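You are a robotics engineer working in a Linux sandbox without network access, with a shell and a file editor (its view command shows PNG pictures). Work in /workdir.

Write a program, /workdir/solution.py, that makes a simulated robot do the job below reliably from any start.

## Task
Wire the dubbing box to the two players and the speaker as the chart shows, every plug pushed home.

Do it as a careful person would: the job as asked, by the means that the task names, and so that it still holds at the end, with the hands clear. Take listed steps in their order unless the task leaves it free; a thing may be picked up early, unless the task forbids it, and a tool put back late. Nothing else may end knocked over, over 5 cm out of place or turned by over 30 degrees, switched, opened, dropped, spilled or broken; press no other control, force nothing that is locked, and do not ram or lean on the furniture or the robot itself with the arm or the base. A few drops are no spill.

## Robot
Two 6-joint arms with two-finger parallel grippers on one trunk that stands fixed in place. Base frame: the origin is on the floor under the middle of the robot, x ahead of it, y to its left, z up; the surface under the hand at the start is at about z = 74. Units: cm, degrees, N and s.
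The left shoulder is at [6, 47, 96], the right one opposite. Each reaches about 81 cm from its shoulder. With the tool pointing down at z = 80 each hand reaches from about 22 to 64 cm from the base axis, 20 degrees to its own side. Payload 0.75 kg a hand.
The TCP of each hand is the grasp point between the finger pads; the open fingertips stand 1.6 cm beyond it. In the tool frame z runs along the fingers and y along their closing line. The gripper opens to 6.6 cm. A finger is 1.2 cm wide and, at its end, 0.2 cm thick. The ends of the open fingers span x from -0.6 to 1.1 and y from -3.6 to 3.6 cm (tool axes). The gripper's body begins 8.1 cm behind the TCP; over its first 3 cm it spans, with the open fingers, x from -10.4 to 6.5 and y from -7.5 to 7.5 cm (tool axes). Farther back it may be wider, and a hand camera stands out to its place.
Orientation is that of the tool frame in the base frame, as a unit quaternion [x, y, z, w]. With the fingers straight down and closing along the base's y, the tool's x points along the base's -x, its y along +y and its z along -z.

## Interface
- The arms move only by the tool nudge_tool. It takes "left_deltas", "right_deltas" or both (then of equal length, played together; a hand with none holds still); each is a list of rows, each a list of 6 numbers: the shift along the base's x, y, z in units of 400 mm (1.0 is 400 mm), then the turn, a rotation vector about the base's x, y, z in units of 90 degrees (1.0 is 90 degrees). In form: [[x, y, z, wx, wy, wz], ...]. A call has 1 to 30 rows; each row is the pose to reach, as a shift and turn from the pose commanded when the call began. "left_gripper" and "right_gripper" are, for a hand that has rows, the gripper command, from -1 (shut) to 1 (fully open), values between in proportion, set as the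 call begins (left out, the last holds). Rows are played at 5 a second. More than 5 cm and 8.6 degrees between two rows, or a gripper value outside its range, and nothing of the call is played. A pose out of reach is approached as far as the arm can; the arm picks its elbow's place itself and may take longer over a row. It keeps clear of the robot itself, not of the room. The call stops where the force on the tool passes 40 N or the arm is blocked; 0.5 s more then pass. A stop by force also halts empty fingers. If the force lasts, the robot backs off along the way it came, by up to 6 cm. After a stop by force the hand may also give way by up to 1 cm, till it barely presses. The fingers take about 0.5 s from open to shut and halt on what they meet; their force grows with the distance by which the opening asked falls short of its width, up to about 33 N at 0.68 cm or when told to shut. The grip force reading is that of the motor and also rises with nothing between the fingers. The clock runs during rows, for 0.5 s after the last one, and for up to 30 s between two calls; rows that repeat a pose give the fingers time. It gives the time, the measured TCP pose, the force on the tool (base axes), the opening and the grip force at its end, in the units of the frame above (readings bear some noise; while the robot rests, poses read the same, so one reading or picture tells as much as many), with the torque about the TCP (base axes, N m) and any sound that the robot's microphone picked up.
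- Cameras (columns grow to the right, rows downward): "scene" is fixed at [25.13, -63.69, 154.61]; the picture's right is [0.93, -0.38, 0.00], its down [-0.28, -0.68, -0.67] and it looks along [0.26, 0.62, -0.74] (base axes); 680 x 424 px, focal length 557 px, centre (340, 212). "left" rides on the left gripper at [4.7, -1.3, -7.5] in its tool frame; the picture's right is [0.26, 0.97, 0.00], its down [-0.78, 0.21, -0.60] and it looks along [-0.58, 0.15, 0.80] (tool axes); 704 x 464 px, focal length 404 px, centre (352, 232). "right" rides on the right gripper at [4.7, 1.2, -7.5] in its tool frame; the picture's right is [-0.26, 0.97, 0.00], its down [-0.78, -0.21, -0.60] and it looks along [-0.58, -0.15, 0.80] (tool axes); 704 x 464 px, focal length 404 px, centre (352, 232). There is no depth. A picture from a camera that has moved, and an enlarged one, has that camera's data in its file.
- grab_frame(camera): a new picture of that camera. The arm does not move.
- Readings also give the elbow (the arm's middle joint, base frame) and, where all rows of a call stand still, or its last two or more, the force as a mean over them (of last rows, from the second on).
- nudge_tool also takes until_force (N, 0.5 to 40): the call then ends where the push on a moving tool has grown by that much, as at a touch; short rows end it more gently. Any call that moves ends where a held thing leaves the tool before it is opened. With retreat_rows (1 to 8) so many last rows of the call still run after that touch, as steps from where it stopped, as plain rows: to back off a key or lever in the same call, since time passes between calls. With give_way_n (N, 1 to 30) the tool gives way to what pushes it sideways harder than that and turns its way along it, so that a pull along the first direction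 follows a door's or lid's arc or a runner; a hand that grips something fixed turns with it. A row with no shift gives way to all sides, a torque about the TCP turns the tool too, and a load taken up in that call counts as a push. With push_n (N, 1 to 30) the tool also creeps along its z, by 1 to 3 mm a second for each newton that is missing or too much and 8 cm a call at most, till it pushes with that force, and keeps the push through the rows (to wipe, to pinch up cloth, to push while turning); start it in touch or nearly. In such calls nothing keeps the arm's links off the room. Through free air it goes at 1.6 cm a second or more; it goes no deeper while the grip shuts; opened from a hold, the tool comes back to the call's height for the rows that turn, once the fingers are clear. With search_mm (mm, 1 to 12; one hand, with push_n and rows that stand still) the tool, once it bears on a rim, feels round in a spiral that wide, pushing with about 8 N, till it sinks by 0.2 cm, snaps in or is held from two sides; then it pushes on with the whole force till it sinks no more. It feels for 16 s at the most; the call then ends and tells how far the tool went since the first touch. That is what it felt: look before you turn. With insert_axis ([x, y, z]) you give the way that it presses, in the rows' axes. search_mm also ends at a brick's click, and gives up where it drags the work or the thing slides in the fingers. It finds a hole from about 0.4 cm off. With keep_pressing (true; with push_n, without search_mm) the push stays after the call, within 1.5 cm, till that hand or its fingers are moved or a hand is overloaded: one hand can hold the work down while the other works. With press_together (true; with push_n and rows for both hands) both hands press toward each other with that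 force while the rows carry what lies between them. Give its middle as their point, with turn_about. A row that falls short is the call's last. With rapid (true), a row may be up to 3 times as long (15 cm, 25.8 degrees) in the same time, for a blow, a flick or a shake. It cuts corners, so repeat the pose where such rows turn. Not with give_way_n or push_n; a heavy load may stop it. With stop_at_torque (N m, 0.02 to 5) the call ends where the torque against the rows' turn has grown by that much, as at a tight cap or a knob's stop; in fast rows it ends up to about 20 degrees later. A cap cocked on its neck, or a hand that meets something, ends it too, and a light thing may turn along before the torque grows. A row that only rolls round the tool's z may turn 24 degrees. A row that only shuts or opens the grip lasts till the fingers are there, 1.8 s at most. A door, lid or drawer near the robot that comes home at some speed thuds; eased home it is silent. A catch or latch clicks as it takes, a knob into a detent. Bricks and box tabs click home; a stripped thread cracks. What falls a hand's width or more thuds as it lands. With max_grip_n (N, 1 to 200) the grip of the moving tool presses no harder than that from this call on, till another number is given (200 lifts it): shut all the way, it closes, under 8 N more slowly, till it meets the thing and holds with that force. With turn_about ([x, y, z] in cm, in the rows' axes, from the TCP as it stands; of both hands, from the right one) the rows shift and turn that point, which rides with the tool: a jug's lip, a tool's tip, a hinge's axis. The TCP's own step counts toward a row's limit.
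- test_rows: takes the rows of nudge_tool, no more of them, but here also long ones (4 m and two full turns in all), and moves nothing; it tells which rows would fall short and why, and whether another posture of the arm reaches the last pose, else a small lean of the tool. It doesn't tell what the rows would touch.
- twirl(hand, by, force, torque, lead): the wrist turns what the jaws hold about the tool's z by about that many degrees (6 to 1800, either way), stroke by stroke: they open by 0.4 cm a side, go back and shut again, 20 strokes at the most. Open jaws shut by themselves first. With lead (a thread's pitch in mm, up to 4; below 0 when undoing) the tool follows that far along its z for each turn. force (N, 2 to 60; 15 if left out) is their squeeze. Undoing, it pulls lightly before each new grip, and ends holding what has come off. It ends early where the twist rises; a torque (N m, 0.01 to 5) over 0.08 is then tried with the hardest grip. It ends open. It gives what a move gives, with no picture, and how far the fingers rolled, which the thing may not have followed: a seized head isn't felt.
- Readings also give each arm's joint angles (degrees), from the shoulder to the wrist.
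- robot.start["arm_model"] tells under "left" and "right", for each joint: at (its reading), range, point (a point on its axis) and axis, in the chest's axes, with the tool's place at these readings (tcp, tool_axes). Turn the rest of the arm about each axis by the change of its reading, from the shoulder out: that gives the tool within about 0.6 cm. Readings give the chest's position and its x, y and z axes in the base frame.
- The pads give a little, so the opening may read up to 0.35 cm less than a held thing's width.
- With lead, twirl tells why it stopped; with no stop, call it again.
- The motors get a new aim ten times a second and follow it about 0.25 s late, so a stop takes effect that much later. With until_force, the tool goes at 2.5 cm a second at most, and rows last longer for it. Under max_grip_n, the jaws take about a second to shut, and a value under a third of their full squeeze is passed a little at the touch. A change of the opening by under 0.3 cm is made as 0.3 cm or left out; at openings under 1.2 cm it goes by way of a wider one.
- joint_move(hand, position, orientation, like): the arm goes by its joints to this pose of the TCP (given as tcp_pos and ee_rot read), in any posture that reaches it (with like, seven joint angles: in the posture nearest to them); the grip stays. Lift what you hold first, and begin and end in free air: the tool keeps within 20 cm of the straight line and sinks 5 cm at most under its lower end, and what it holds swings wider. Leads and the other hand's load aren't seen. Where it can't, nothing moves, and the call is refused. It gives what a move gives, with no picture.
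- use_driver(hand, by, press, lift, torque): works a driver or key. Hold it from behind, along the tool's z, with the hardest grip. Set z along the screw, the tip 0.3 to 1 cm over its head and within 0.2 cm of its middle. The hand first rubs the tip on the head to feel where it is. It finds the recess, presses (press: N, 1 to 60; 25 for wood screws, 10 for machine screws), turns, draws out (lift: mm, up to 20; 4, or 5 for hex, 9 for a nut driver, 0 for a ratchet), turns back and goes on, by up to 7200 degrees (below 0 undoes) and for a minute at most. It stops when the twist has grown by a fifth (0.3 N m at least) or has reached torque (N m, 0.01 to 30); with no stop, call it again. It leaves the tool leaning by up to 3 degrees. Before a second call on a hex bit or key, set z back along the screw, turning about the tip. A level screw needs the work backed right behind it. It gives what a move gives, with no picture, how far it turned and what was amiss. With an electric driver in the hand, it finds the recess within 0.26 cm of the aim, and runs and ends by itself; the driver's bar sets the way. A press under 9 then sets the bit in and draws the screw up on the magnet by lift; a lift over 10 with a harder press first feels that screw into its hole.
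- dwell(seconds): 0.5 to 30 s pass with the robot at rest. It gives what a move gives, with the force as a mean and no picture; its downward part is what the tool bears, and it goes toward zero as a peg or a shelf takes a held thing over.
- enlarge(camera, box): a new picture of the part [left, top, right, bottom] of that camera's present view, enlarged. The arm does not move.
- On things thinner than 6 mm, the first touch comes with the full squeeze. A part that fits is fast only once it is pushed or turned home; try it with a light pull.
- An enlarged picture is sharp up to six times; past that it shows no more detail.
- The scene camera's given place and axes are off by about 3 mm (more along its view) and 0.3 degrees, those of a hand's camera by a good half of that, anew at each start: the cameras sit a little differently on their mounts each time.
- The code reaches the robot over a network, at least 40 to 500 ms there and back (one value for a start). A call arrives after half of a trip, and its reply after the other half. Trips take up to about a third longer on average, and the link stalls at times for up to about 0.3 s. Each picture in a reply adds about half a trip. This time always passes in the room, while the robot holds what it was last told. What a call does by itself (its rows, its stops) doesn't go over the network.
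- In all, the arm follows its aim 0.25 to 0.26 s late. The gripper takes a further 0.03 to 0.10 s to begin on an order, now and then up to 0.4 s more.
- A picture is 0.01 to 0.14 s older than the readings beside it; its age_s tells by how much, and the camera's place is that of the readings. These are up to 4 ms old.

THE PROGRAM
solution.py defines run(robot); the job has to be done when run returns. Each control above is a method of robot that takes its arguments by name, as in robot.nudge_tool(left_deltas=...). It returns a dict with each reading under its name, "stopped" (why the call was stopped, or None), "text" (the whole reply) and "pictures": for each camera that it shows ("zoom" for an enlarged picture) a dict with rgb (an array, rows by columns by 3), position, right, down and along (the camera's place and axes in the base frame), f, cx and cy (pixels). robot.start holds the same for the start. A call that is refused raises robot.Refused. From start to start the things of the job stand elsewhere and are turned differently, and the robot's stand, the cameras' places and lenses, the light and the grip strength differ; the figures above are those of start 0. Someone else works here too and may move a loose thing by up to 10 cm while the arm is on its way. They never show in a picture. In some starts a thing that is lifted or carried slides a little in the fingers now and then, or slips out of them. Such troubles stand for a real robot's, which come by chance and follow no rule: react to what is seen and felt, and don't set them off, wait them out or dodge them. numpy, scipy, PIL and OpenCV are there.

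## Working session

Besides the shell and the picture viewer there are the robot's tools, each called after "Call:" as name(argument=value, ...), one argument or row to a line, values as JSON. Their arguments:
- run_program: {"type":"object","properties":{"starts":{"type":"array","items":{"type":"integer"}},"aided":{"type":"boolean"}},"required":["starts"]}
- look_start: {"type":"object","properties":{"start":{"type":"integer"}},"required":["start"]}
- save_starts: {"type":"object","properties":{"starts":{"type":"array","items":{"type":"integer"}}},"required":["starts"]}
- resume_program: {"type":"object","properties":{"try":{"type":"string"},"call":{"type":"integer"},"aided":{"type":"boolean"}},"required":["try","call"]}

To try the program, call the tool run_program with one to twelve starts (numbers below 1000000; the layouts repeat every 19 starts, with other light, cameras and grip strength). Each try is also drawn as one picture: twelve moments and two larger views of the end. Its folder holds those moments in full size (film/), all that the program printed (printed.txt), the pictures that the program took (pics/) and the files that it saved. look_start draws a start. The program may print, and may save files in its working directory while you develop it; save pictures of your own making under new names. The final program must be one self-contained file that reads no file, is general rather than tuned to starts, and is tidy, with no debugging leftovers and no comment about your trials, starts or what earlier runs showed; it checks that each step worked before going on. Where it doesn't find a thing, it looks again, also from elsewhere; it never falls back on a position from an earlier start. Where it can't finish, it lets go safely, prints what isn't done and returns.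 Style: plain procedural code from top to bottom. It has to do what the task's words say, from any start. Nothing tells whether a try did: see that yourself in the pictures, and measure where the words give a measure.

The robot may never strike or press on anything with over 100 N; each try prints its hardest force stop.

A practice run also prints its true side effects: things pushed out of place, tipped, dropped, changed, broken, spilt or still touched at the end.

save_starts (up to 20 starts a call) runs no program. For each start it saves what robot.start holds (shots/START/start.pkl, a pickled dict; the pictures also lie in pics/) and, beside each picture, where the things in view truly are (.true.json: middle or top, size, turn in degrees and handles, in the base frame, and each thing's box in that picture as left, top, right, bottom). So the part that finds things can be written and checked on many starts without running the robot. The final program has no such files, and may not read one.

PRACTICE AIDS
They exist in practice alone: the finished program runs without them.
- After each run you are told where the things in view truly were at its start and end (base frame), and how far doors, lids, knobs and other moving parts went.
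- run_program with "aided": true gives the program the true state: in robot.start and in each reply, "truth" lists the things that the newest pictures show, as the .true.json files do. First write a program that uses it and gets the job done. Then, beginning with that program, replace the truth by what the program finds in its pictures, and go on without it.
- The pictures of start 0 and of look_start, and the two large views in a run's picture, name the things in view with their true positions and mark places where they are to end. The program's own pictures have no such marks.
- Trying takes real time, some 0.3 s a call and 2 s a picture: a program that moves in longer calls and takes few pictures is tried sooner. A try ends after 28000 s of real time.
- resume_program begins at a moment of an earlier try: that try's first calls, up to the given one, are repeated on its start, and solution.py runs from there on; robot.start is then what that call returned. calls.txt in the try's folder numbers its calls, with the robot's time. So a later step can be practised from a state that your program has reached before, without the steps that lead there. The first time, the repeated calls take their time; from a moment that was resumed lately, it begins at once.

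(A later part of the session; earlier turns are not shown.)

```bash
cd /workdir; ls; wc -l src/*.py; diff -r src_v5 src
```

```text
build.py
dev
pics
runs
shots
solution.py
src
src_v1
src_v2
src_v3
src_v4
src_v5
start0
view
   53 src/dbg.py
  296 src/p1_arm.py
  269 src/p2_sockets.py
  173 src/p3_room.py
  327 src/p4_plugs.py
  127 src/p5_a_planning.py
  120 src/p5_b_searching.py
  201 src/p5_c_handling.py
  192 src/p6_plugging.py
  144 src/p7_job.py
 1902 total
diff -r src_v5/p5_b_searching.py src/p5_b_searching.py
56c56
<             if sum(np.linalg.norm(plug["middle"] - other) < 2 for other in mirages) < 1 + (plug["sureness"] > 0.9):
---
>             if sum(np.linalg.norm(plug["middle"] - other["middle"]) < 2 for other in mirages) < 1 + (plug["sureness"] > 0.9):
104,105c104,105
< def hidden_ends(cell, colour):
<     """The places where a lead passes over the table's near edge, under the robot's platform or otherwise out of sight."""
---
> def hidden_ends(cell, colour, mirages):
>     """Places from which to haul a lead in: where it leaves the open table, where a plug seemed to be, where it lies far out."""
113a114,115
>     for plug in mirages:
>         yield dict(plug, hidden=True)
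117c119,120
<             yield hidden_plug(colour, *cord[-2:])
---
>             far = np.argmax([np.linalg.norm(point - cord[0]) - 5 * tries(cell, point) for point in cord[1:]])
>             yield hidden_plug(colour, cord[far], cord[far + 1])
diff -r src_v5/p5_c_handling.py src/p5_c_handling.py
5c5
< HIGHEST_LIFT = 56.0
---
> HIGHEST_LIFTS = (78.0, 56.0)     # where a lead is taken up, and where it is brought down
88a89
>     tops[0, 0] = max(tops[0, 0], middle_line(cell))
90,91c91,92
<     for top in tops:
<         top[2] = cell["table"] + min(CORD_LENGTH[colour] + 11, HIGHEST_LIFT) / (1 + cell["slips"] % 3)
---
>     for top, highest in zip(tops, HIGHEST_LIFTS):
>         top[2] = cell["table"] + min(CORD_LENGTH[colour] + 13, highest) / (1 + cell["slips"] % 3)
198c199
< def haul_in(cell, colour):
---
> def haul_in(cell, colour, mirages=()):
200c201
<     return any(tow(cell, end) for end in hidden_ends(cell, colour))
---
>     return any(tow(cell, end) for end in hidden_ends(cell, colour, mirages))
diff -r src_v5/p7_job.py src/p7_job.py
93c93
<             if hauls > 4 or not haul_in(cell, colour):
---
>             if hauls > 4 or not haul_in(cell, colour, mirages):
94a95
>             mirages.clear()
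103c104
<             mirages.append(first["plug"]["middle"])
---
>             mirages.append(first["plug"])
```

```bash
cd /workdir; cat src/p1_arm.py src/p7_job.py
```

```text
"""Wires the dubbing box to the two players and the speaker.

The hand cameras first survey the sockets, which also shows each arm's joint and camera errors. Then, lead by
lead, each plug is found, picked up, measured in the fingers, lined up with its socket and pushed in till it snaps.
Plugs that lie badly are towed or laid down anew. At the end every socket is looked at once more.
"""
from itertools import product

import cv2
import numpy as np
from scipy import ndimage
from scipy.optimize import least_squares
from scipy.signal import find_peaks
from scipy.spatial.transform import Rotation

HANDS = ("left", "right")
SIDE = {"left": 1, "right": -1}
UP = np.array([0.0, 0.0, 1.0])

# The arm: lengths in cm, joint limits in the angles that forward() takes.
UPPER_ARM, FOREARM, HAND_LENGTH = 30.58, 30.0, 19.97
JOINT_LOW = np.radians([-120, -80, 29, -125, 14, -168])
JOINT_HIGH = np.radians([120, 79, 155, 125, 117, 168])
FULL_OPENING = 6.6
STIFFNESS = 100 * np.degrees([1.5, 4.0, 4.6, 0.72, 1.7, 0.4])    # N cm for each radian


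# ---------------------------------------------------------------- geometry

def unit(v):
    v = np.asarray(v, float)
    return v / np.linalg.norm(v, axis=-1, keepdims=True)


def turn_matrix(vector):
    return Rotation.from_rotvec(vector).as_matrix()


def turn_vector(matrix):
    return Rotation.from_matrix(matrix).as_rotvec()


def about(axis, angle):
    """Rotation matrices about the x (0), y (1) or z (2) axis."""
    angle = np.asarray(angle, float)
    i, j = (axis + 1) % 3, (axis + 2) % 3
    m = np.zeros(angle.shape + (3, 3))
    m[..., axis, axis] = 1
    m[..., i, i] = m[..., j, j] = np.cos(angle)
    m[..., j, i] = np.sin(angle)
    m[..., i, j] = -np.sin(angle)
    return m


def wrap(angle):
    return (angle + np.pi) % (2 * np.pi) - np.pi


def level(heading):
    return np.stack([np.cos(heading), np.sin(heading), np.zeros_like(heading)], -1)


def bearing(direction):
    return np.arctan2(direction[1], direction[0])


def tool_frame(heading, lean, roll=0.0):
    """Tool axes over a level line: the fingers lean forward along it and are rolled about it."""
    return about(2, heading) @ about(0, roll) @ about(1, np.pi - lean)


def forward(arm, q):
    """TCP and tool axes for joint angles (any number of postures at once)."""
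    upper = about(2, q[..., 0]) @ about(1, q[..., 1])
    fore = upper @ about(1, q[..., 2])
    tool = fore @ about(2, q[..., 3]) @ about(1, q[..., 4]) @ about(2, q[..., 5])
    reach = UPPER_ARM * upper[..., 2] + FOREARM * fore[..., 2] + HAND_LENGTH * tool[..., 2]
    return arm["shoulder"] + reach, tool


def inverse(arm, p, axes, near=None):
    """Joint angles for a tool pose; out of reach, those of the stretched arm."""
    wrist = p - HAND_LENGTH * axes[:, 2] - arm["shoulder"]
    out = np.hypot(wrist[0], wrist[1])
    span = np.clip(np.hypot(out, wrist[2]), 1.0, UPPER_ARM + FOREARM - 1e-6)
    swing = np.arctan2(wrist[1], wrist[0])
    lift = np.arctan2(out, wrist[2]) - np.arccos((UPPER_ARM**2 + span**2 - FOREARM**2) / (2 * UPPER_ARM * span))
    bend = np.arccos((span**2 - UPPER_ARM**2 - FOREARM**2) / (2 * UPPER_ARM * FOREARM))
    m = (about(2, swing) @ about(1, lift + bend)).T @ axes
    q = np.array([swing, lift, bend, np.arctan2(m[1, 2], m[0, 2]),
                  np.arccos(np.clip(m[2, 2], -1, 1)), np.arctan2(m[2, 1], -m[2, 0])])
    if near is not None:
        flipped = np.r_[q[:3], wrap(q[3] + np.pi), -q[4], wrap(q[5] + np.pi)]
        if np.abs(flipped - near).sum() < np.abs(q - near).sum():
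            return flipped
    return q


def jacobian(arm, q, point=(0, 0, 0)):
    """Shift (cm) and turn of a point of the tool for each radian of each joint."""
    p, axes = forward(arm, q + 1e-5 * np.vstack([np.zeros(6), np.eye(6)]))
    p = p + axes @ np.asarray(point, float)
    return np.hstack([p[1:] - p[0], turn_vector(axes[1:] @ axes[0].T)]).T / 1e-5


# ---------------------------------------------------------------- arms and cameras

def camera_axes(picture):
    axes = np.stack([picture["right"], picture["down"], picture["along"]], 1)
    return Rotation.from_matrix(axes).as_matrix()


def new_arm(robot, hand):
    """All that is known about one arm. Its joint and camera errors are measured later."""
    model, picture = robot.start["arm_model"][hand], robot.start["pictures"][hand]
    chest = np.array(robot.start["chest position"])
    tool = Rotation.from_matrix(np.array(model["tool_axes"]).T).as_matrix()
    arm = {"robot": robot, "hand": hand, "side": SIDE[hand], "shoulder": chest + model["point"][1],
           "eye": tool.T @ (picture["position"] - chest - model["tcp"]),
           "eye_axes": tool.T @ camera_axes(picture), "error": np.zeros(12),
           "f": picture["f"], "size": np.array(picture["rgb"].shape[1::-1]),
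           "load": np.zeros(6), "held": None, "parked": False, "heard": set()}
    take_readings(arm, robot.start)
    arm["aim"] = arm["read"]
    return arm


def take_readings(arm, reply):
    hand = arm["hand"]
    read = np.array(reply[hand + "_joint angles"])[[0, 1, 3, 4, 5, 6]]
    rough = np.radians(read * [-arm["side"], 1, 1, -arm["side"], 1, -arm["side"]])
    axes = Rotation.from_quat(reply[hand + "_ee_rot"]).as_matrix()
    arm["read"] = inverse(arm, np.array(reply[hand + "_tcp_pos"]), axes, rough)
    arm["force"] = np.array(reply.get(hand + "_mean force", reply[hand + "_force"]))
    arm["torque"] = np.array(reply[hand + "_torque"])
    arm["opening"] = reply[hand + "_opening"]
    arm["stopped"], arm["clock"] = reply["stopped"], reply["clock"]
    arm["heard"] |= {sound for sound in ("snap", "pop") if sound in reply["text"]}
    arm["told"] = reply["text"]  #DBG


def joints(arm):
    return arm["read"] + arm["error"][:6]


def tool_pose(arm):
    return forward(arm, joints(arm))


def eye_pose(arm, read, error):
    """Where the hand's camera truly is at these joint readings."""
    p, axes = forward(arm, read + error[:6])
    return p + axes @ (arm["eye"] + error[6:9]), axes @ turn_matrix(error[9:]) @ arm["eye_axes"]


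def place_view(view):
    arm = view["arm"]
    view["at"], view["axes"] = eye_pose(arm, view["read"], arm["error"])
    view["tool"] = forward(arm, view["read"] + arm["error"][:6])
    return view


def make_view(arm, picture):
    axes = camera_axes(picture) @ arm["eye_axes"].T
    read = inverse(arm, picture["position"] - axes @ arm["eye"], axes, arm["read"])
    return place_view({"arm": arm, "read": read, "rgb": picture["rgb"], "f": picture["f"], "opening": arm["opening"],
                       "centre": np.array([picture["cx"], picture["cy"]]) - 0.5})


def look(arm):
    return make_view(arm, arm["robot"].grab_frame(camera=arm["hand"])["pictures"][arm["hand"]])


def look_enlarged(arm, spot, times):
    """An enlarged picture of what lies round a spot."""
    at, axes = eye_pose(arm, arm["read"], arm["error"])
    half = arm["size"] / (2 * times)
    pixel = project({"at": at, "axes": axes, "f": arm["f"], "centre": arm["size"] / 2}, spot)
    pixel = np.clip(pixel, half, arm["size"] - half)
    box = [int(round(edge)) for edge in np.r_[pixel - half, pixel + half]]
    return make_view(arm, arm["robot"].enlarge(camera=arm["hand"], box=box)["pictures"]["zoom"])


def project(view, points):
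    local = (np.asarray(points) - view["at"]) @ view["axes"]
    return view["centre"] + view["f"] * local[..., :2] / np.maximum(local[..., 2:], 0.05)


def sample(image, pixels):
    """The image's values at fractional pixels; zero outside it."""
    flat = np.clip(pixels, -9, 9999).reshape(pixels.shape[0], -1, 2).astype(np.float32)
    return cv2.remap(image, flat, None, cv2.INTER_LINEAR).reshape(pixels.shape[:-1] + image.shape[2:])


# ---------------------------------------------------------------- moving

def play(arm, q):
    """By how much friction holds each joint back; it grows with the arm's reach."""
    out = np.linalg.norm((forward(arm, q)[0] - arm["shoulder"])[:2])
    return np.radians([0.26, 0.35 + 0.0092 * out, 0.15 + 0.004 * out, 0.08, 0.06, 0.2])


def gone_limp(arm, lag):
    """Whether the motors pull far less than they would at this lag: an overloaded arm may drop its aim without notice."""
    torques = -np.r_[arm["force"], 100 * arm["torque"]] @ jacobian(arm, arm["read"])
    strain = STIFFNESS @ lag**2
    return strain > 25 and torques @ lag < 0.35 * strain


def drive(arm, aims, opening=None, touching=False, **options):
    """Send the motors' aim through these joint angles, and keep track of how far the joints trail it."""
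    hand, before = arm["hand"], arm["read"]
    p, axes = forward(arm, np.vstack([arm["aim"], aims]))
    rows = np.hstack([(p[1:] - p[0]) / 40, turn_vector(axes[1:] @ axes[0].T) / (np.pi / 2)])
    options[hand + "_deltas"] = rows.round(7).tolist()
    if opening is not None:
        options[hand + "_gripper"] = float(np.clip(2 * opening / FULL_OPENING - 1, -1, 1))
    try:
        take_readings(arm, arm["robot"].nudge_tool(**options))
    except arm["robot"].Refused:
        D("   !! REFUSED", traceback.format_exc()[-80:])  #DBG
        arm["stopped"] = "refused"
    moved, lag = arm["read"] - before, aims[-1] - arm["read"]
    notes = [l for l in arm["told"].split("\n") if not l.startswith(("left", "right", "chest", "clock", "stops so"))]  #DBG
    if notes: D("   !!", hand, notes, tool_pose(arm)[0])  #DBG
    if arm["load"].any() and gone_limp(arm, lag):
        D("   !! limp", np.degrees(lag), arm["force"], arm["stopped"])  #DBG
        arm["stopped"] = "limp"
    if arm["stopped"]:
        lag = arm["load"] = np.zeros(6)
    elif not touching:
        sliding, slack = np.clip(moved / np.radians(0.15), -1, 1) ** 3, play(arm, arm["read"])
        expected = sliding * slack + (1 - np.abs(sliding)) * np.clip(lag, -slack, slack)
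        trust = 0.6 - 0.25 * np.abs(sliding) + np.abs(moved).max() / np.radians(40)
        lag += np.minimum(trust, 1) * (expected - lag)
    arm["aim"] = arm["read"] + lag
    return not arm["stopped"]


def grip(arm, opening, **options):
    return drive(arm, [arm["aim"]] * 2, opening, touching=True, **options)


def in_rows(arm, first, last):
    """The aims that lead from one to another in steps no longer than a row may be."""
    p, axes = forward(arm, np.array([first, last]))
    length = max(np.linalg.norm(p[1] - p[0]) / 4.7, np.linalg.norm(turn_vector(axes[1] @ axes[0].T)) / 0.14)
    return list(np.linspace(first, last, int(length) + 2)[1:])


def follow(arm, postures, load=None, **options):
    """Move through true postures, the first being the present one, leading each joint by its friction.

    load is the further lead that makes the tool press on something; it changes evenly along the way."""
    lead = np.clip((arm["aim"] - arm["load"] - arm["read"]) / play(arm, postures[0]), -1, 1)
    loads = np.linspace(arm["load"], np.zeros(6) if load is None else load, len(postures))
    aims = [arm["aim"]]
    for before, q, pressing in zip(postures, postures[1:], loads[1:]):
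        lead = np.clip(lead + (q - before) / np.radians(0.025), -1, 1)
        if len(aims) == 1:
            aims += in_rows(arm, aims[0], arm["read"] + lead * play(arm, before) + loads[0])
        aims += in_rows(arm, aims[-1], q - arm["error"][:6] + lead * play(arm, q) + pressing)
    aims, arm["load"] = aims[1:] + aims[-1:], loads[-1]
    return all(drive(arm, aims[first:first + 30], touching=load is not None or first + 30 < len(aims), **options)
               for first in range(0, len(aims), 30))


def move(arm, *poses, step=2.0, **options):
    """Move the tool along straight lines through the poses."""
    postures = [joints(arm)]
    p, axes = tool_pose(arm)
    for goal, goal_axes in poses:
        shift, turn = goal - p, turn_vector(goal_axes @ axes.T)
        count = int(max(np.linalg.norm(shift) / step, np.linalg.norm(turn) / np.radians(6))) + 1
        for part in np.arange(1, count + 1) / count:
            postures.append(inverse(arm, p + part * shift, turn_matrix(part * turn) @ axes, postures[-1]))
        p, axes = goal, goal_axes
    return follow(arm, postures, **options)


def shift_tool(arm, shift, **options):
    p, axes = tool_pose(arm)
    return move(arm, (p + shift, axes), **options)


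def lead_for(arm, point, force):
    """How far the motors' aim must lead the joints for a point of the tool to press with this force."""
    return force @ jacobian(arm, joints(arm), point)[:3] / STIFFNESS


def ease_off(arm):
    """Take the push off. After a hard push a small step comes first, which shows whether the arm still holds its aim."""
    if np.linalg.norm(arm["force"]) > 30:
        drive(arm, [0.92 * arm["aim"] + 0.08 * arm["read"]], touching=True)
    arm["load"] = np.zeros(6)
    drive(arm, in_rows(arm, arm["aim"], arm["read"]) + [arm["read"]], touching=True)


# ---------------------------------------------------------------- the job

# The wiring chart: each lead's two sockets. The leads are listed in the order in which they are laid.
CHART = {"red": ("tape RIGHT", "port 1"), "yellow": ("video VIDEO", "port 6"), "white": ("tape LEFT", "port 2"),
         "blue": ("video LEFT", "port 5"), "orange": ("video RIGHT", "port 4"), "green": ("speaker INPUT", "port 3")}

# Poses of the left hand from which it surveys the units (x, y, z, heading, lean, roll); the right hand's are mirrored.
SURVEY = [(28, 38, 97, 0, 10, 0), (28, 25, 100, -40, 0, 0), (30, 20, 92, -45, 25, 0),
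          (31, 2, 92, -15, 20, -30), (30, 10, 95, 35, 10, 0), (30, 22, 90, 0, 25, 15)]

TIME_LIMIT = 3000       # s; after this nothing new is begun


def time_is_up(cell):
    return any(arm["clock"] > TIME_LIMIT for arm in cell["arms"].values())


def survey(cell):
    """Look at the units from several sides with both hands; find the sockets and the arms' errors."""
    arms = cell["arms"].values()
    for arm in arms:
        arm["parked"] = move(arm, parking_pose(arm), step=3.5, opening=FULL_OPENING)
    for change in ((0, 0, 0, 0, 0, 0), (3, 5, 1, 8, 4, 0), (-2, -4, 3, -5, -6, 0)):
        for arm in arms:
            for pose in np.add(SURVEY, change) * [1, arm["side"], 1, arm["side"], 1, arm["side"]]:
                move(arm, (pose[:3], tool_frame(*np.radians(pose[3:]))), step=3.5)
                view = look(arm)
                cell["views"].append(dict(view, collars=find_collars(view)))
            arm["parked"] = move(arm, parking_pose(arm), step=3.5)
            arm["cast"] = white_balance(cell["views"][-len(SURVEY):])
        found = calibrate(cell) and np.bincount(SOCKET_UNIT, cell["sightings"]).min() >= 2
        if "fit" in cell: D("survey", found, "table", cell["table"], cell["sightings"], (cell["units"] * [1, 1, 57.3]).ravel(), cell["fit"][1].mean())  #DBG
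        if found:
            return True
    return False


def look_over_table(cell):
    """Note where the plugs of all leads lie."""
    for view in sweep(cell, [np.array([middle_line(cell), y, cell["table"]]) for y in (26, -26)]):
        for colour, spots in cell["last seen"].items():
            for plug in find_lying(cell, view, colour):
                if plug["sureness"] > 0.82 and all(np.linalg.norm((plug["middle"] - spot)[:2]) > 1.6 for spot in spots):
                    spots.append(plug["middle"])
        if all(len(spots) >= 2 for spots in cell["last seen"].values()):
            break
    D("overview", {colour: len(spots) for colour, spots in cell["last seen"].items()})  #DBG


def confirm(cell, plan, sockets):
    """Look closely at the chosen plug with the hand that is to take it, and plan anew. None if it is not there."""
    for only in (False, True):
        if plan["cost"] == np.inf:
            break
        arm = plan["arm"]
        plug = look_closely(cell, arm, plan["plug"], plan["grasp"][1])
        plan = plug and plan_move(cell, [plug], sockets, [arm["hand"]] if only else HANDS)
        if plan is None or plan["arm"] is arm:
            break
    return plan


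def carry_out(cell, plan):
    """Take a plug and plug it in, or lay it down where it can be taken better."""
    arm, plug, k = plan["arm"], plan["plug"], plan["socket"]
    if pick_up(cell, arm, plug, *plan["grasp"]) and plan["direct"] and plug_in(cell, arm, k):
        if not cell["plugged"][k]:
            press_home(cell, k, plug["colour"])
    elif not arm["held"]:
        cell["tried"].append(plug["middle"])
    else:
        if not lay_down(cell, arm, plan):
            D(" LOST")  #DBG
            cell["slips"] += 1
        cell["last seen"][plug["colour"]].append(tool_pose(arm)[0])
        let_go(arm)


def wire_lead(cell, colour, heading):
    """Plug in the ends of one lead that are still loose; heading is the side from which they are looked for."""
    mirages, hauls = [], 0
    cell.update(tried=[], slips=0, snags=0)
    for _ in range(14):
        SAVE(cell)  #DBG
        sockets = [k for k in cell["wiring"][colour] if k not in cell["plugged"]]
        if not sockets or time_is_up(cell):
            return
        plugs = find_plugs(cell, colour, len(sockets), mirages, heading)
        if not plugs:
            hauls += 1
            if hauls > 4 or not haul_in(cell, colour, mirages):
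                return
            mirages.clear()
            continue
        first = plan_move(cell, plugs, sockets)
        if first is None:
            return
        cell["last seen"][colour] = [plug["middle"] for plug in sorted(plugs, key=lambda plug: plug is first["plug"])]
        plan = confirm(cell, first, sockets)
        if plan: D(" PLAN", colour, plan["arm"]["hand"], "direct" if plan["direct"] else "for " + plan["plugger"]["hand"], SOCKET_NAME[plan["socket"]], np.degrees(plan["grasp"]), plan["cost"])  #DBG
        if plan is None:
            mirages.append(first["plug"])
        elif plan["cost"] == np.inf or tries(cell, plan["plug"]["middle"]) % 3 == 2:
            cell["tried"].append(plan["plug"]["middle"])
            if not tow(cell, plan["plug"]) and tries(cell, plan["plug"]["middle"]) % 2 == 0:
                haul_in(cell, colour)
        else:
            carry_out(cell, plan)


def left_to_do(cell):
    return ["%s lead in %s" % (colour, SOCKET_NAME[k]) for colour, sockets in cell["wiring"].items() for k in sockets
            if not cell["plugged"].get(k)]


def run(robot):
    # "plugged" tells, for each socket that holds a plug, whether the plug is home.
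    cell = {"arms": {hand: new_arm(robot, hand) for hand in HANDS}, "table": 74.0, "views": [], "plugged": {},
            "wiring": {colour: [SOCKET_NAME.index(name) for name in names] for colour, names in CHART.items()},
            "last seen": {colour: [] for colour in CHART}}
    if not survey(cell):
        print("Not done: the sockets were not found, so nothing is wired.")
        return
    look_over_table(cell)
    arms = cell["arms"].values()
    colour_of = {k: colour for colour, sockets in cell["wiring"].items() for k in sockets}
    for heading in np.radians([0, 45, -45] * 2):
        for colour in CHART:
            if not any("pop" in arm["heard"] for arm in arms):      # a plug that pops out is seen to first
                wire_lead(cell, colour, heading)
        D("ROUND", left_to_do(cell))  #DBG
        for arm in arms:
            arm["heard"].clear()
        for k in sorted(cell["plugged"]):
            press_home(cell, k, colour_of[k])
        if time_is_up(cell) or not left_to_do(cell) and not any("pop" in arm["heard"] for arm in arms):
            break
    for arm in arms:
        if not arm["parked"] and not park(cell, arm):
            shift_tool(arm, 12 * UP)
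    D("END", left_to_do(cell), "cpu", time.process_time())  #DBG
    print("Not done: " + ", ".join(left_to_do(cell)) if left_to_do(cell) else "All twelve plugs are home.")
```

```bash
cd /workdir; cat src/p5_c_handling.py src/p6_plugging.py
```

```text
# ---------------------------------------------------------------- taking and laying down

HIGHEST_LIFTS = (78.0, 56.0)     # where a lead is taken up, and where it is brought down
SNAG = 7            # N; a rise of the pull that tells of a caught cord
LIGHT_GRIP = 6      # N; a lead that catches on something slips out of this grip before it can drag a unit along


def grip_place(cell, plug):
    """How far along its body a plug is best taken, with the least of other cords in the fingers' way."""
    view = plug["sights"][0][0]
    mask, places = lead_mask(cell, view), np.array([-0.4, -0.65, -0.1, -0.9])
    taken = np.array([clutter(view, mask, plug["middle"] + s * plug["axis"], plug["axis"], 0.85) for s in places])
    D("  clutter", taken)  #DBG
    return places[np.argmin(taken + 0.2 * np.abs(places - places[0]))]


def close_on(arm, p, axes):
    """Lower the open fingers to a pose and shut them. False if they don't get there."""
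    above = p + 1.4 * unit(UP - axes[2, 1] * axes[:, 1])
    for _ in range(3):
        if not move(arm, (above, axes), opening=PICK_OPENING):
            return False
        aside = abs((tool_pose(arm)[0] - p) @ axes[:, 1])
        if aside < 0.2:
            break
    if aside > 0.6 or not move(arm, (p, axes), step=0.4, load=np.zeros(6)):
        return False
    D("  down", (tool_pose(arm)[0] - p) @ axes, (tool_pose(arm)[0] - p)[2], arm["force"])  #DBG
    if arm["force"][2] > 20:
        ease_off(arm)
    return -1.0 < (tool_pose(arm)[0] - p)[2] < 0.65 and grip(arm, 0)


def pick_up(cell, arm, plug, lean, backwards, roll):
    """Take a lying plug by its body and lift it."""
    held = dict(ideal_hold(lean, backwards, grip_place(cell, plug)), colour=plug["colour"])
    p, axes = holding_pose(held, plug["middle"], plug["axis"], roll)
    if not travel(cell, arm, p + 1.3 * (UP - axes[:, 2]), axes, 3.0):
        return False
    view = look(arm)
    sight = (view, colour_signal(view, plug["colour"])[0])
    again = fit_lying(cell, plug["sights"] + [sight], plug["colour"], plug["middle"], plug["axis"])
    D("  pick refit", again["middle"] - plug["middle"], "h", again["middle"][2] - cell["table"], "pitch", again["axis"][2], again["match"], plug["match"])  #DBG
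    if again["match"] < 0.62 * plug["match"]:
        return False
    p, axes = above_table(cell, *holding_pose(held, again["middle"] - 0.1 * UP, again["axis"], roll), -0.3 - 0.5 * abs(roll))
    if not close_on(arm, p, axes) or not 0.95 < arm["opening"] < 1.4:
        D("  bad grip", arm["opening"])  #DBG
        let_go(arm)
        return False
    arm["held"] = dict(held, middle=held["middle"] - max((tool_pose(arm)[0] - p)[2], 0) * UP @ axes)
    return lift_clear(cell, arm, plug)


def lift_clear(cell, arm, plug):
    """Lift the plug just taken. If another cord comes up with it, put it back and have it towed out from there."""
    p, axes = tool_pose(arm)
    for lift in (2 * (UP - axes[:, 2]), 4 * UP):
        view = shift_tool(arm, lift, step=1.0) and measure_held(arm)
        if not view or tries(cell, plug["middle"]) > 2 or not caught_cord(cell, view, arm["held"]):
            return bool(view)
    D("  CAUGHT")  #DBG
    move(arm, (p + 0.3 * UP, axes), step=1.0, load=np.zeros(6))
    let_go(arm)
    if tries(cell, plug["middle"]) == 0:
        cell["tried"].append(plug["middle"])
    return False


def let_go(arm):
    """Open the fingers a little and draw them back."""
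    arm["held"] = None
    for _ in range(3):
        if arm["opening"] < PICK_OPENING - 0.4:
            grip(arm, PICK_OPENING, max_grip_n=200)
    return shift_tool(arm, 1.2 * UP - 2.8 * tool_pose(arm)[1][:, 2], step=1.0)


def carry(cell, arm, p, axes):
    """Lift the held plug till its lead hangs clear of the others. Come down to a pose so that the cord is laid out behind."""
    colour = arm["held"]["colour"]
    over = p - min(0.3 * CORD_LENGTH[colour], 15) * unit(axes @ arm["held"]["axis"] * [1, 1, 0])
    over[0] = max(over[0] - max(12 - clearance(cell, over), 0), min(p[0], PLATFORM_FRONT + 16))
    out = (over - arm["shoulder"]) * [1, 1, 0]
    over -= unit(out) * max(np.linalg.norm(out) - max(np.linalg.norm((p - arm["shoulder"])[:2]), 48), 0)
    tops = np.array([tool_pose(arm)[0], over])
    tops[0, 0] = max(tops[0, 0], middle_line(cell))
    cell["last seen"][colour][-1] = over
    for top, highest in zip(tops, HIGHEST_LIFTS):
        top[2] = cell["table"] + min(CORD_LENGTH[colour] + 13, highest) / (1 + cell["slips"] % 3)
        while slack(cell, colour, top) < 6 + 0.15 * CORD_LENGTH[colour] and top[2] > cell["table"] + CRUISE_HEIGHT:
            top[2] -= 1
    D("  carry", tops[0].round(), tops[1].round(), p.round())  #DBG
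    arrived = go_round(cell, arm, p, axes, 0, tops, max_grip_n=LIGHT_GRIP)
    grip(arm, 0, max_grip_n=200)
    return arrived and arm["opening"] > 0.15


def lay_down(cell, arm, plan):
    """Lay the held plug on the table: at a handy place, or failing that, where it lay."""
    plug = plan["plug"]
    back = holding_pose(arm["held"], plug["middle"], plug["axis"], plan["grasp"][2])
    for pose in (plan_laying(cell, arm, plan), back):
        if pose and arm["opening"] > 0.15 and carry(cell, arm, pose[0] + 3 * UP, pose[1]):
            move(arm, above_table(cell, *pose, 0.3), step=0.8, load=np.zeros(6))
            return True
    return False


def plan_tow(cell, plug, view, cord):
    """The arm, the tool pose and the pull with which to draw a plug into the open by its cord."""
    mask, best = lead_mask(cell, view), (np.inf,)
    for k in range(2, len(cord) - 1):
        axis = unit(cord[k - 1] - cord[k + 1])
        cost = 0.15 * k + 10 * clutter(view, mask, cord[k], axis, 0.6) + 3 * tries(cell, cord[k])
        for arm, lean, backwards in product(cell["arms"].values(), np.radians([0, 20, -20]), (False, True)):
            if cost < best[0]:
                held = ideal_hold(lean, backwards, 0.0)
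                taking, roll = best_roll(cell, arm, held, cord[k] + 0.3 * UP, axis, (0, 6, -6), 80)
                taking += cost + abs(lean) + 0.5 * arm["parked"]
                if taking < best[0]:
                    best = (taking, k, arm, *holding_pose(held, cord[k] + 0.3 * UP, axis, roll))
    D("  tow", len(cord), best[:2])  #DBG
    if best[0] == np.inf:
        return None
    _, k, arm, p, axes = best
    pull = plan_pull(cell, arm, p, axes, plug, k)
    return None if pull is None else (arm, p, axes, pull)


def towing_pose(arm, p, axes, shift):
    return forward(arm, raised(arm, inverse(arm, p, axes), p + shift))


def plan_pull(cell, arm, p, axes, plug, behind):
    """The best shift of a tool that holds a cord so far behind its plug. It never stretches the cord from its plugged end."""
    colour, hidden, points = plug["colour"], "hidden" in plug, hand_points(PICK_OPENING)
    spot, pulls = p + axes @ GRIP_POINT, []
    tail = min(slack(cell, colour, spot), CORD_LENGTH[colour]) if hidden else behind - SLEEVE_END
    for length, heading in product(range(9, 42, 4), np.radians(range(0, 360, 10))):
        pull = length * level(heading)
        towards, spare = spot + pull - plug["middle"], slack(cell, colour, spot + pull) - tail
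        drawn = np.linalg.norm(towards) - tail
        after = plug["middle"] + max(drawn, 0) * unit(towards)
        cost = 0.3 * max(abs(after[0] - middle_line(cell)) - 4, 0) + 0.1 * max(12 - abs(after[1]), abs(after[1]) - 35, 0)
        cost += 0.5 * max(7 - drawn, 0) + max(3 - spare, 0) + 0.08 * length
        if hidden:      # a hanging end slides back unless the cord is laid out well away from the edge
            cost += 0.3 * max(middle_line(cell) + 4 - (spot + pull)[0], 0) + 0.25 * min(spare, 30)
        if spare > 0 and clearance(cell, spot + pull) > 6:
            pulls.append((cost, pull))
    best = (np.inf, None)
    for cost, pull in sorted(pulls, key=lambda option: option[0]):
        if cost < best[0]:
            poses = [towing_pose(arm, p, axes, shift) for shift in (0.4 * pull + 2 * UP, pull)]
            cost += max(awkwardness(cell, arm, *pose, points) for pose in poses) + np.linalg.norm(poses[1][0] - p - pull)
            best = (cost, pull) if cost < best[0] else best
    D("  pull", best[0], spot, best[1])  #DBG
    return best[1]


def take_cord(arm, p, axes):
    """Pinch a cord with the fingertips. One that stands off the table is felt for higher up."""
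    if not close_on(arm, p, axes):
        return False
    for _ in range(4):
        if arm["opening"] < 0.1:
            grip(arm, PICK_OPENING)
            shift_tool(arm, 0.6 * UP, step=0.3)
            grip(arm, 0)
            D("  regrip", tool_pose(arm)[0] - p, arm["opening"])  #DBG
    return 0.1 <= arm["opening"] < 0.55


def tow(cell, plug):
    """Draw a plug that can't be taken as it lies into the open. The pull ends if the cord catches."""
    plan = next(filter(None, (plan_tow(cell, plug, view, cord) for view, cord in along_cord(cell, plug))), None)
    if not plan:
        return False
    arm, p, axes, pull = plan
    cell["tried"].append(p + axes @ GRIP_POINT)
    if not travel(cell, arm, p + 2.5 * UP, axes, PICK_OPENING):
        return False
    p, axes = above_table(cell, p - UP, axes, -0.3)
    taken = take_cord(arm, p, axes)
    D("  cord grip", tool_pose(arm)[0] - p, arm["opening"], arm["force"], taken)  #DBG
    if taken:
        shifts = 2 * UP + np.linspace(2 * unit(pull), pull + UP, int(np.linalg.norm(pull) / 9.5) + 2)
        first, *stages = (towing_pose(arm, p, axes, shift) for shift in shifts)
        move(arm, (p + 2 * UP, axes), first, step=1.2, max_grip_n=LIGHT_GRIP)
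        cell["snags"] += not all(move(arm, stage, until_force=SNAG + 2 * min(cell["snags"], 3)) for stage in stages)
        D("  towed", arm["opening"], tool_pose(arm)[0] - p)  #DBG
        look(arm)  #DBG
        cell["last seen"][plug["colour"]].append(plug["middle"] + 0.5 * pull)
    return let_go(arm) and taken


def haul_in(cell, colour, mirages=()):
    """Draw in a lead whose loose end is out of sight or out of reach. False if its cord can't be had anywhere."""
    return any(tow(cell, end) for end in hidden_ends(cell, colour, mirages))


# ---------------------------------------------------------------- plugging in

PIN_LENGTH = PIN_TIP - BODY_FRONT
BODY_PUSH, SLEEVE_PUSH = 20.0, 36.0     # the hardest push (N) with the fingers on a plug's body, and behind it

# Where the pin is aimed in one attempt after another: outward and up from the hole (cm). A pin that misses slides down.
AIMS = [(0.02, 0.07), (0.03, 0.13), (0.0, 0.04), (0.09, 0.17), (-0.07, 0.1), (0.02, -0.07), (0.02, 0.25)]


def sits_well(held):
    """Whether a plug sits deep enough in the fingers, and stands out of them far enough, to be pushed in."""
    offset = GRIP_POINT - held["middle"]
    along = offset @ held["axis"]
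    return -1.6 < along < 0.45 and (offset - along * held["axis"])[2] > -0.6 and 0.15 < lean_of(held) < 0.85


def pin_offset(arm, socket):
    """Where the held plug's tip is from the socket's mouth: into the panel, to the left, up."""
    p, axes = tool_pose(arm)
    return (p + axes @ (arm["held"]["middle"] + PIN_TIP * arm["held"]["axis"]) - socket["place"]) @ socket["axes"]


def pin_pose(arm, socket, offset):
    into = socket["axes"][:, 0]
    return holding_pose(arm["held"], socket["place"] + socket["axes"] @ offset - PIN_TIP * into, into, socket["roll"])


def line_up(arm, socket, aim):
    """Bring the pin before the hole in short steps, all one way, so that no joint has to turn back at the end."""
    for _ in range(4):
        for depth in (-1.2, -0.95, -0.7, -0.48, -0.28):
            if not move(arm, pin_pose(arm, socket, [depth, *aim])):
                return False
            D("    hover", pin_offset(arm, socket))  #DBG
        if np.linalg.norm(pin_offset(arm, socket)[1:] - aim) < 0.15:
            break
    return True


def enter(arm, socket, aim):
    """Start the pin into its hole with a light push. False if it bears on the panel."""
    reached = pin_offset(arm, socket)[0]
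    for depth, force in ((0.15, 0), (0.45, 1), (0.65, 3), (0.7, 6), (0.7, 6)):
        before, load = reached, lead_for(arm, GRIP_POINT, force * socket["axes"][:, 0])
        going = move(arm, pin_pose(arm, socket, [min(depth, before + 0.45), *(aim * (force < 3))]), step=0.25, load=load)
        reached, *aside = pin_offset(arm, socket)
        D("    enter", force, pin_offset(arm, socket), arm["force"] @ socket["axes"])  #DBG
        if not going or reached > 0.55 or (force and np.linalg.norm(aside) > 0.3) or (force > 3 and reached < before + 0.15):
            break
    return reached > 0.38


def push(arm, into, force, hardest, farthest):
    """Push the plug in the fingers harder step by step, steering against drift. True when it is heard to snap home."""
    start, gone, steer = tool_pose(arm)[0], 0.0, np.zeros(3)
    axes0 = tool_pose(arm)[1]  #DBG
    for _ in range(24):
        last = "snap" in arm["heard"]
        going = shift_tool(arm, 0.12 * into, load=lead_for(arm, GRIP_POINT, force * into + steer))
        moved = tool_pose(arm)[0] - start
        D("    push", force, moved @ about(2, bearing(into)), arm["force"] @ about(2, bearing(into)), arm["opening"], steer[1:], np.degrees(turn_vector(tool_pose(arm)[1] @ axes0.T)).round())  #DBG
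        force += 3 * ("snap" not in arm["heard"] and moved @ into - gone < 0.22)
        gone = moved @ into
        steer = np.clip(steer - 8 * (moved - gone * into), -0.2 * force, 0.2 * force)
        if last or not going or force > hardest or gone > farthest or arm["opening"] < 0.3:
            break
    ease_off(arm)
    return "snap" in arm["heard"]


def plug_in(cell, arm, k):
    """Carry the held plug to a socket, push it in and let go of it. False if it is still in the fingers, or lost."""
    lost_sight, panel = False, None
    arm["heard"].discard("snap")
    for attempt, aim in enumerate(np.array(AIMS) * [arm["side"], 1]):
        cost, roll = plugging(cell, arm, arm["held"], k)
        if cost == np.inf:
            cost, roll = plugging(cell, arm, arm["held"], k, 0.5)
        if cost == np.inf or not sits_well(arm["held"]):
            D("  can't plug", cost, sits_well(arm["held"]))  #DBG
            return False
        socket = {"place": cell["sockets"][k], "axes": socket_axes(cell, k), "roll": roll}
        into = socket["axes"][:, 0]
        p, axes = pin_pose(arm, socket, about(0, roll) @ [-1.5 - 0.8 * lost_sight, 0.55 * arm["side"] * (-1) ** (attempt // 2 + 1), -0.6])
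        if attempt == 0 and not carry(cell, arm, p - 2 * into + 2 * UP, axes):
            return False
        if not (arm["opening"] > 0.9 and move(arm, (p, axes)) and measure_held(arm) and sits_well(arm["held"])):
            return False
        view = look_enlarged(arm, socket["place"], 3.0)
        place, seen = measure_collar(view, socket["place"], bearing(into), SOCKET_SHADE[k], 0.8 + 0.8 * lost_sight)
        D("  collar", SOCKET_NAME[k], (place - cell["sockets"][k]) @ socket["axes"], seen, "roll", np.degrees(roll), "cost", cost, np.degrees(joints(arm)).round())  #DBG
        lost_sight = seen < 0.33
        if lost_sight:
            if shift_tool(arm, 2.5 * UP - 3 * into):
                locate_unit(cell, look(arm), SOCKET_UNIT[k])
            continue
        if np.linalg.norm((place - socket["place"])[:2]) > 0.9 and attempt < 4:
            shift_unit(cell, SOCKET_UNIT[k], place - socket["place"])
            continue
        ray = unit(place - view["at"])
        socket["place"] = place + ray * (0.15 if panel is None else (panel - place @ into) / (ray @ into))
        if not line_up(arm, socket, aim):
            continue
        if enter(arm, socket, aim):
            cell["plugged"][k] = push(arm, into, 5.0, BODY_PUSH, PIN_LENGTH + 0.6 - pin_offset(arm, socket)[0])
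            shift_unit(cell, SOCKET_UNIT[k], max(pin_offset(arm, socket)[0] - PIN_LENGTH - 0.3, 0) * into)
            D("  HOME", arm["hand"], arm["held"]["colour"], k, attempt, cell["plugged"][k], pin_offset(arm, socket))  #DBG
            let_go(arm)
            return True
        ease_off(arm)
        offset = pin_offset(arm, socket)
        panel = socket["place"] @ into + np.clip(offset[0] - 0.03, -0.2, 0.2)
        move(arm, pin_pose(arm, socket, offset * [0, 1, 1] - [1, 0, 0]), step=0.5)
    return False


def look_at_socket(cell, k):
    """A picture of a socket from above, by the arm that has the better view of it."""
    heading = cell["units"][SOCKET_UNIT[k], 2]
    options = [(vantage(cell, arm, seated_middle(cell, k), 16, heading, np.radians(15), 5.5), arm)
               for arm in cell["arms"].values()]
    (cost, p, axes), arm = min(options, key=lambda option: option[0][0] + 1.5 * option[1]["parked"])
    return look(arm) if cost < np.inf and travel(cell, arm, p, axes, 5.5) else None


def inspect(cell, k, colour):
    """Look at a socket and note if it is empty, or if its plug is plainly not home. Returns the plug, if it shows."""
    view = look_at_socket(cell, k)
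    if view is None:
        return None
    empty = locate_unit(cell, view, SOCKET_UNIT[k])
    plug = find_standing(cell, view, k, colour)
    D("  inspect", SOCKET_NAME[k], cell["plugged"][k], "empty", np.array(empty), "gap", plug["gap"], "match", plug["match"], "rim", plug["rim"], (plug["middle"] - seated_middle(cell, k)) @ socket_axes(cell, k), plug["axis"] @ socket_axes(cell, k))  #DBG
    if plug["match"] > 0.6:
        if min(plug["match"], plug["rim"]) > 0.85 and plug["gap"] > 0.25:
            cell["plugged"][k] = False
        moved = plug["middle"] + (BODY_FRONT + plug["gap"]) * plug["axis"] - cell["sockets"][k]
        if min(plug["match"], plug["rim"]) > 0.8 and np.linalg.norm(moved[:2]) > 0.7:
            shift_unit(cell, SOCKET_UNIT[k], moved)
        return plug
    if k in empty:
        del cell["plugged"][k]
    return None


def push_by_sleeve(cell, k, plug):
    """Push a standing plug in, with the fingers round its sleeve and against its body. True if they got to push."""
    around = dict(cell, plugged=[other for other in cell["plugged"] if other != k])
    options = []
    for arm, lean in product(cell["arms"].values(), PLUGGING_LEANS):
        held = ideal_hold(lean, False, -2.6)
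        held["middle"] -= [0, 0, 0.45]
        cost, roll = plugging(around, arm, held, k)
        options.append((cost + 3 * abs(lean - PLUGGING_LEANS[0]) + arm["parked"], arm, held, roll))
    cost, arm, held, roll = min(options, key=lambda option: option[0])
    p, axes = holding_pose(held, plug["middle"], unit(plug["axis"] * [1, 1, 0]), roll)
    if cost == np.inf or not travel(around, arm, p - 2.8 * axes[:, 2], axes, 3.0):
        return False
    plug = find_standing(cell, look(arm), k, plug["colour"])
    D("  above", plug["gap"], plug["match"], plug["rim"], np.degrees(roll), cost)  #DBG
    if min(plug["match"], plug["rim"]) < 0.5:
        return False
    into = unit(plug["axis"] * [1, 1, 0])
    p, axes = holding_pose(held, plug["middle"], plug["axis"], roll)
    arm["heard"].discard("snap")
    taken = close_on(arm, p, axes) and 0.3 < arm["opening"] < 1.0
    D("  sleeve", arm["hand"][0], (tool_pose(arm)[0] - p) @ axes, arm["opening"], plug["gap"])  #DBG
    if taken:
        look_enlarged(arm, plug["middle"], 1.7)  #DBG
        before = tool_pose(arm)[0]
        cell["plugged"][k] = push(arm, into, 9.0, SLEEVE_PUSH, plug["gap"] + 2.0)
        shift_unit(cell, SOCKET_UNIT[k], max((tool_pose(arm)[0] - before) @ into - plug["gap"] - 0.7, 0) * into)
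        look_enlarged(arm, plug["middle"], 1.7)  #DBG
    D("  pressed", cell["plugged"][k], arm["opening"])  #DBG
    let_go(arm)
    return taken


def press_home(cell, k, colour):
    """See to it that the plug in a socket is home: heard to snap, or pushed hard and seen to lie against its collar."""
    pushed = False
    for _ in range(4):
        plug = inspect(cell, k, colour)
        if plug and pushed and abs(plug["gap"]) < 0.07 and min(plug["match"], plug["rim"]) > 0.8:
            cell["plugged"][k] = True
        if plug is None or cell["plugged"][k]:
            return
        pushed = push_by_sleeve(cell, k, plug)
        if cell["plugged"][k]:
            return
```

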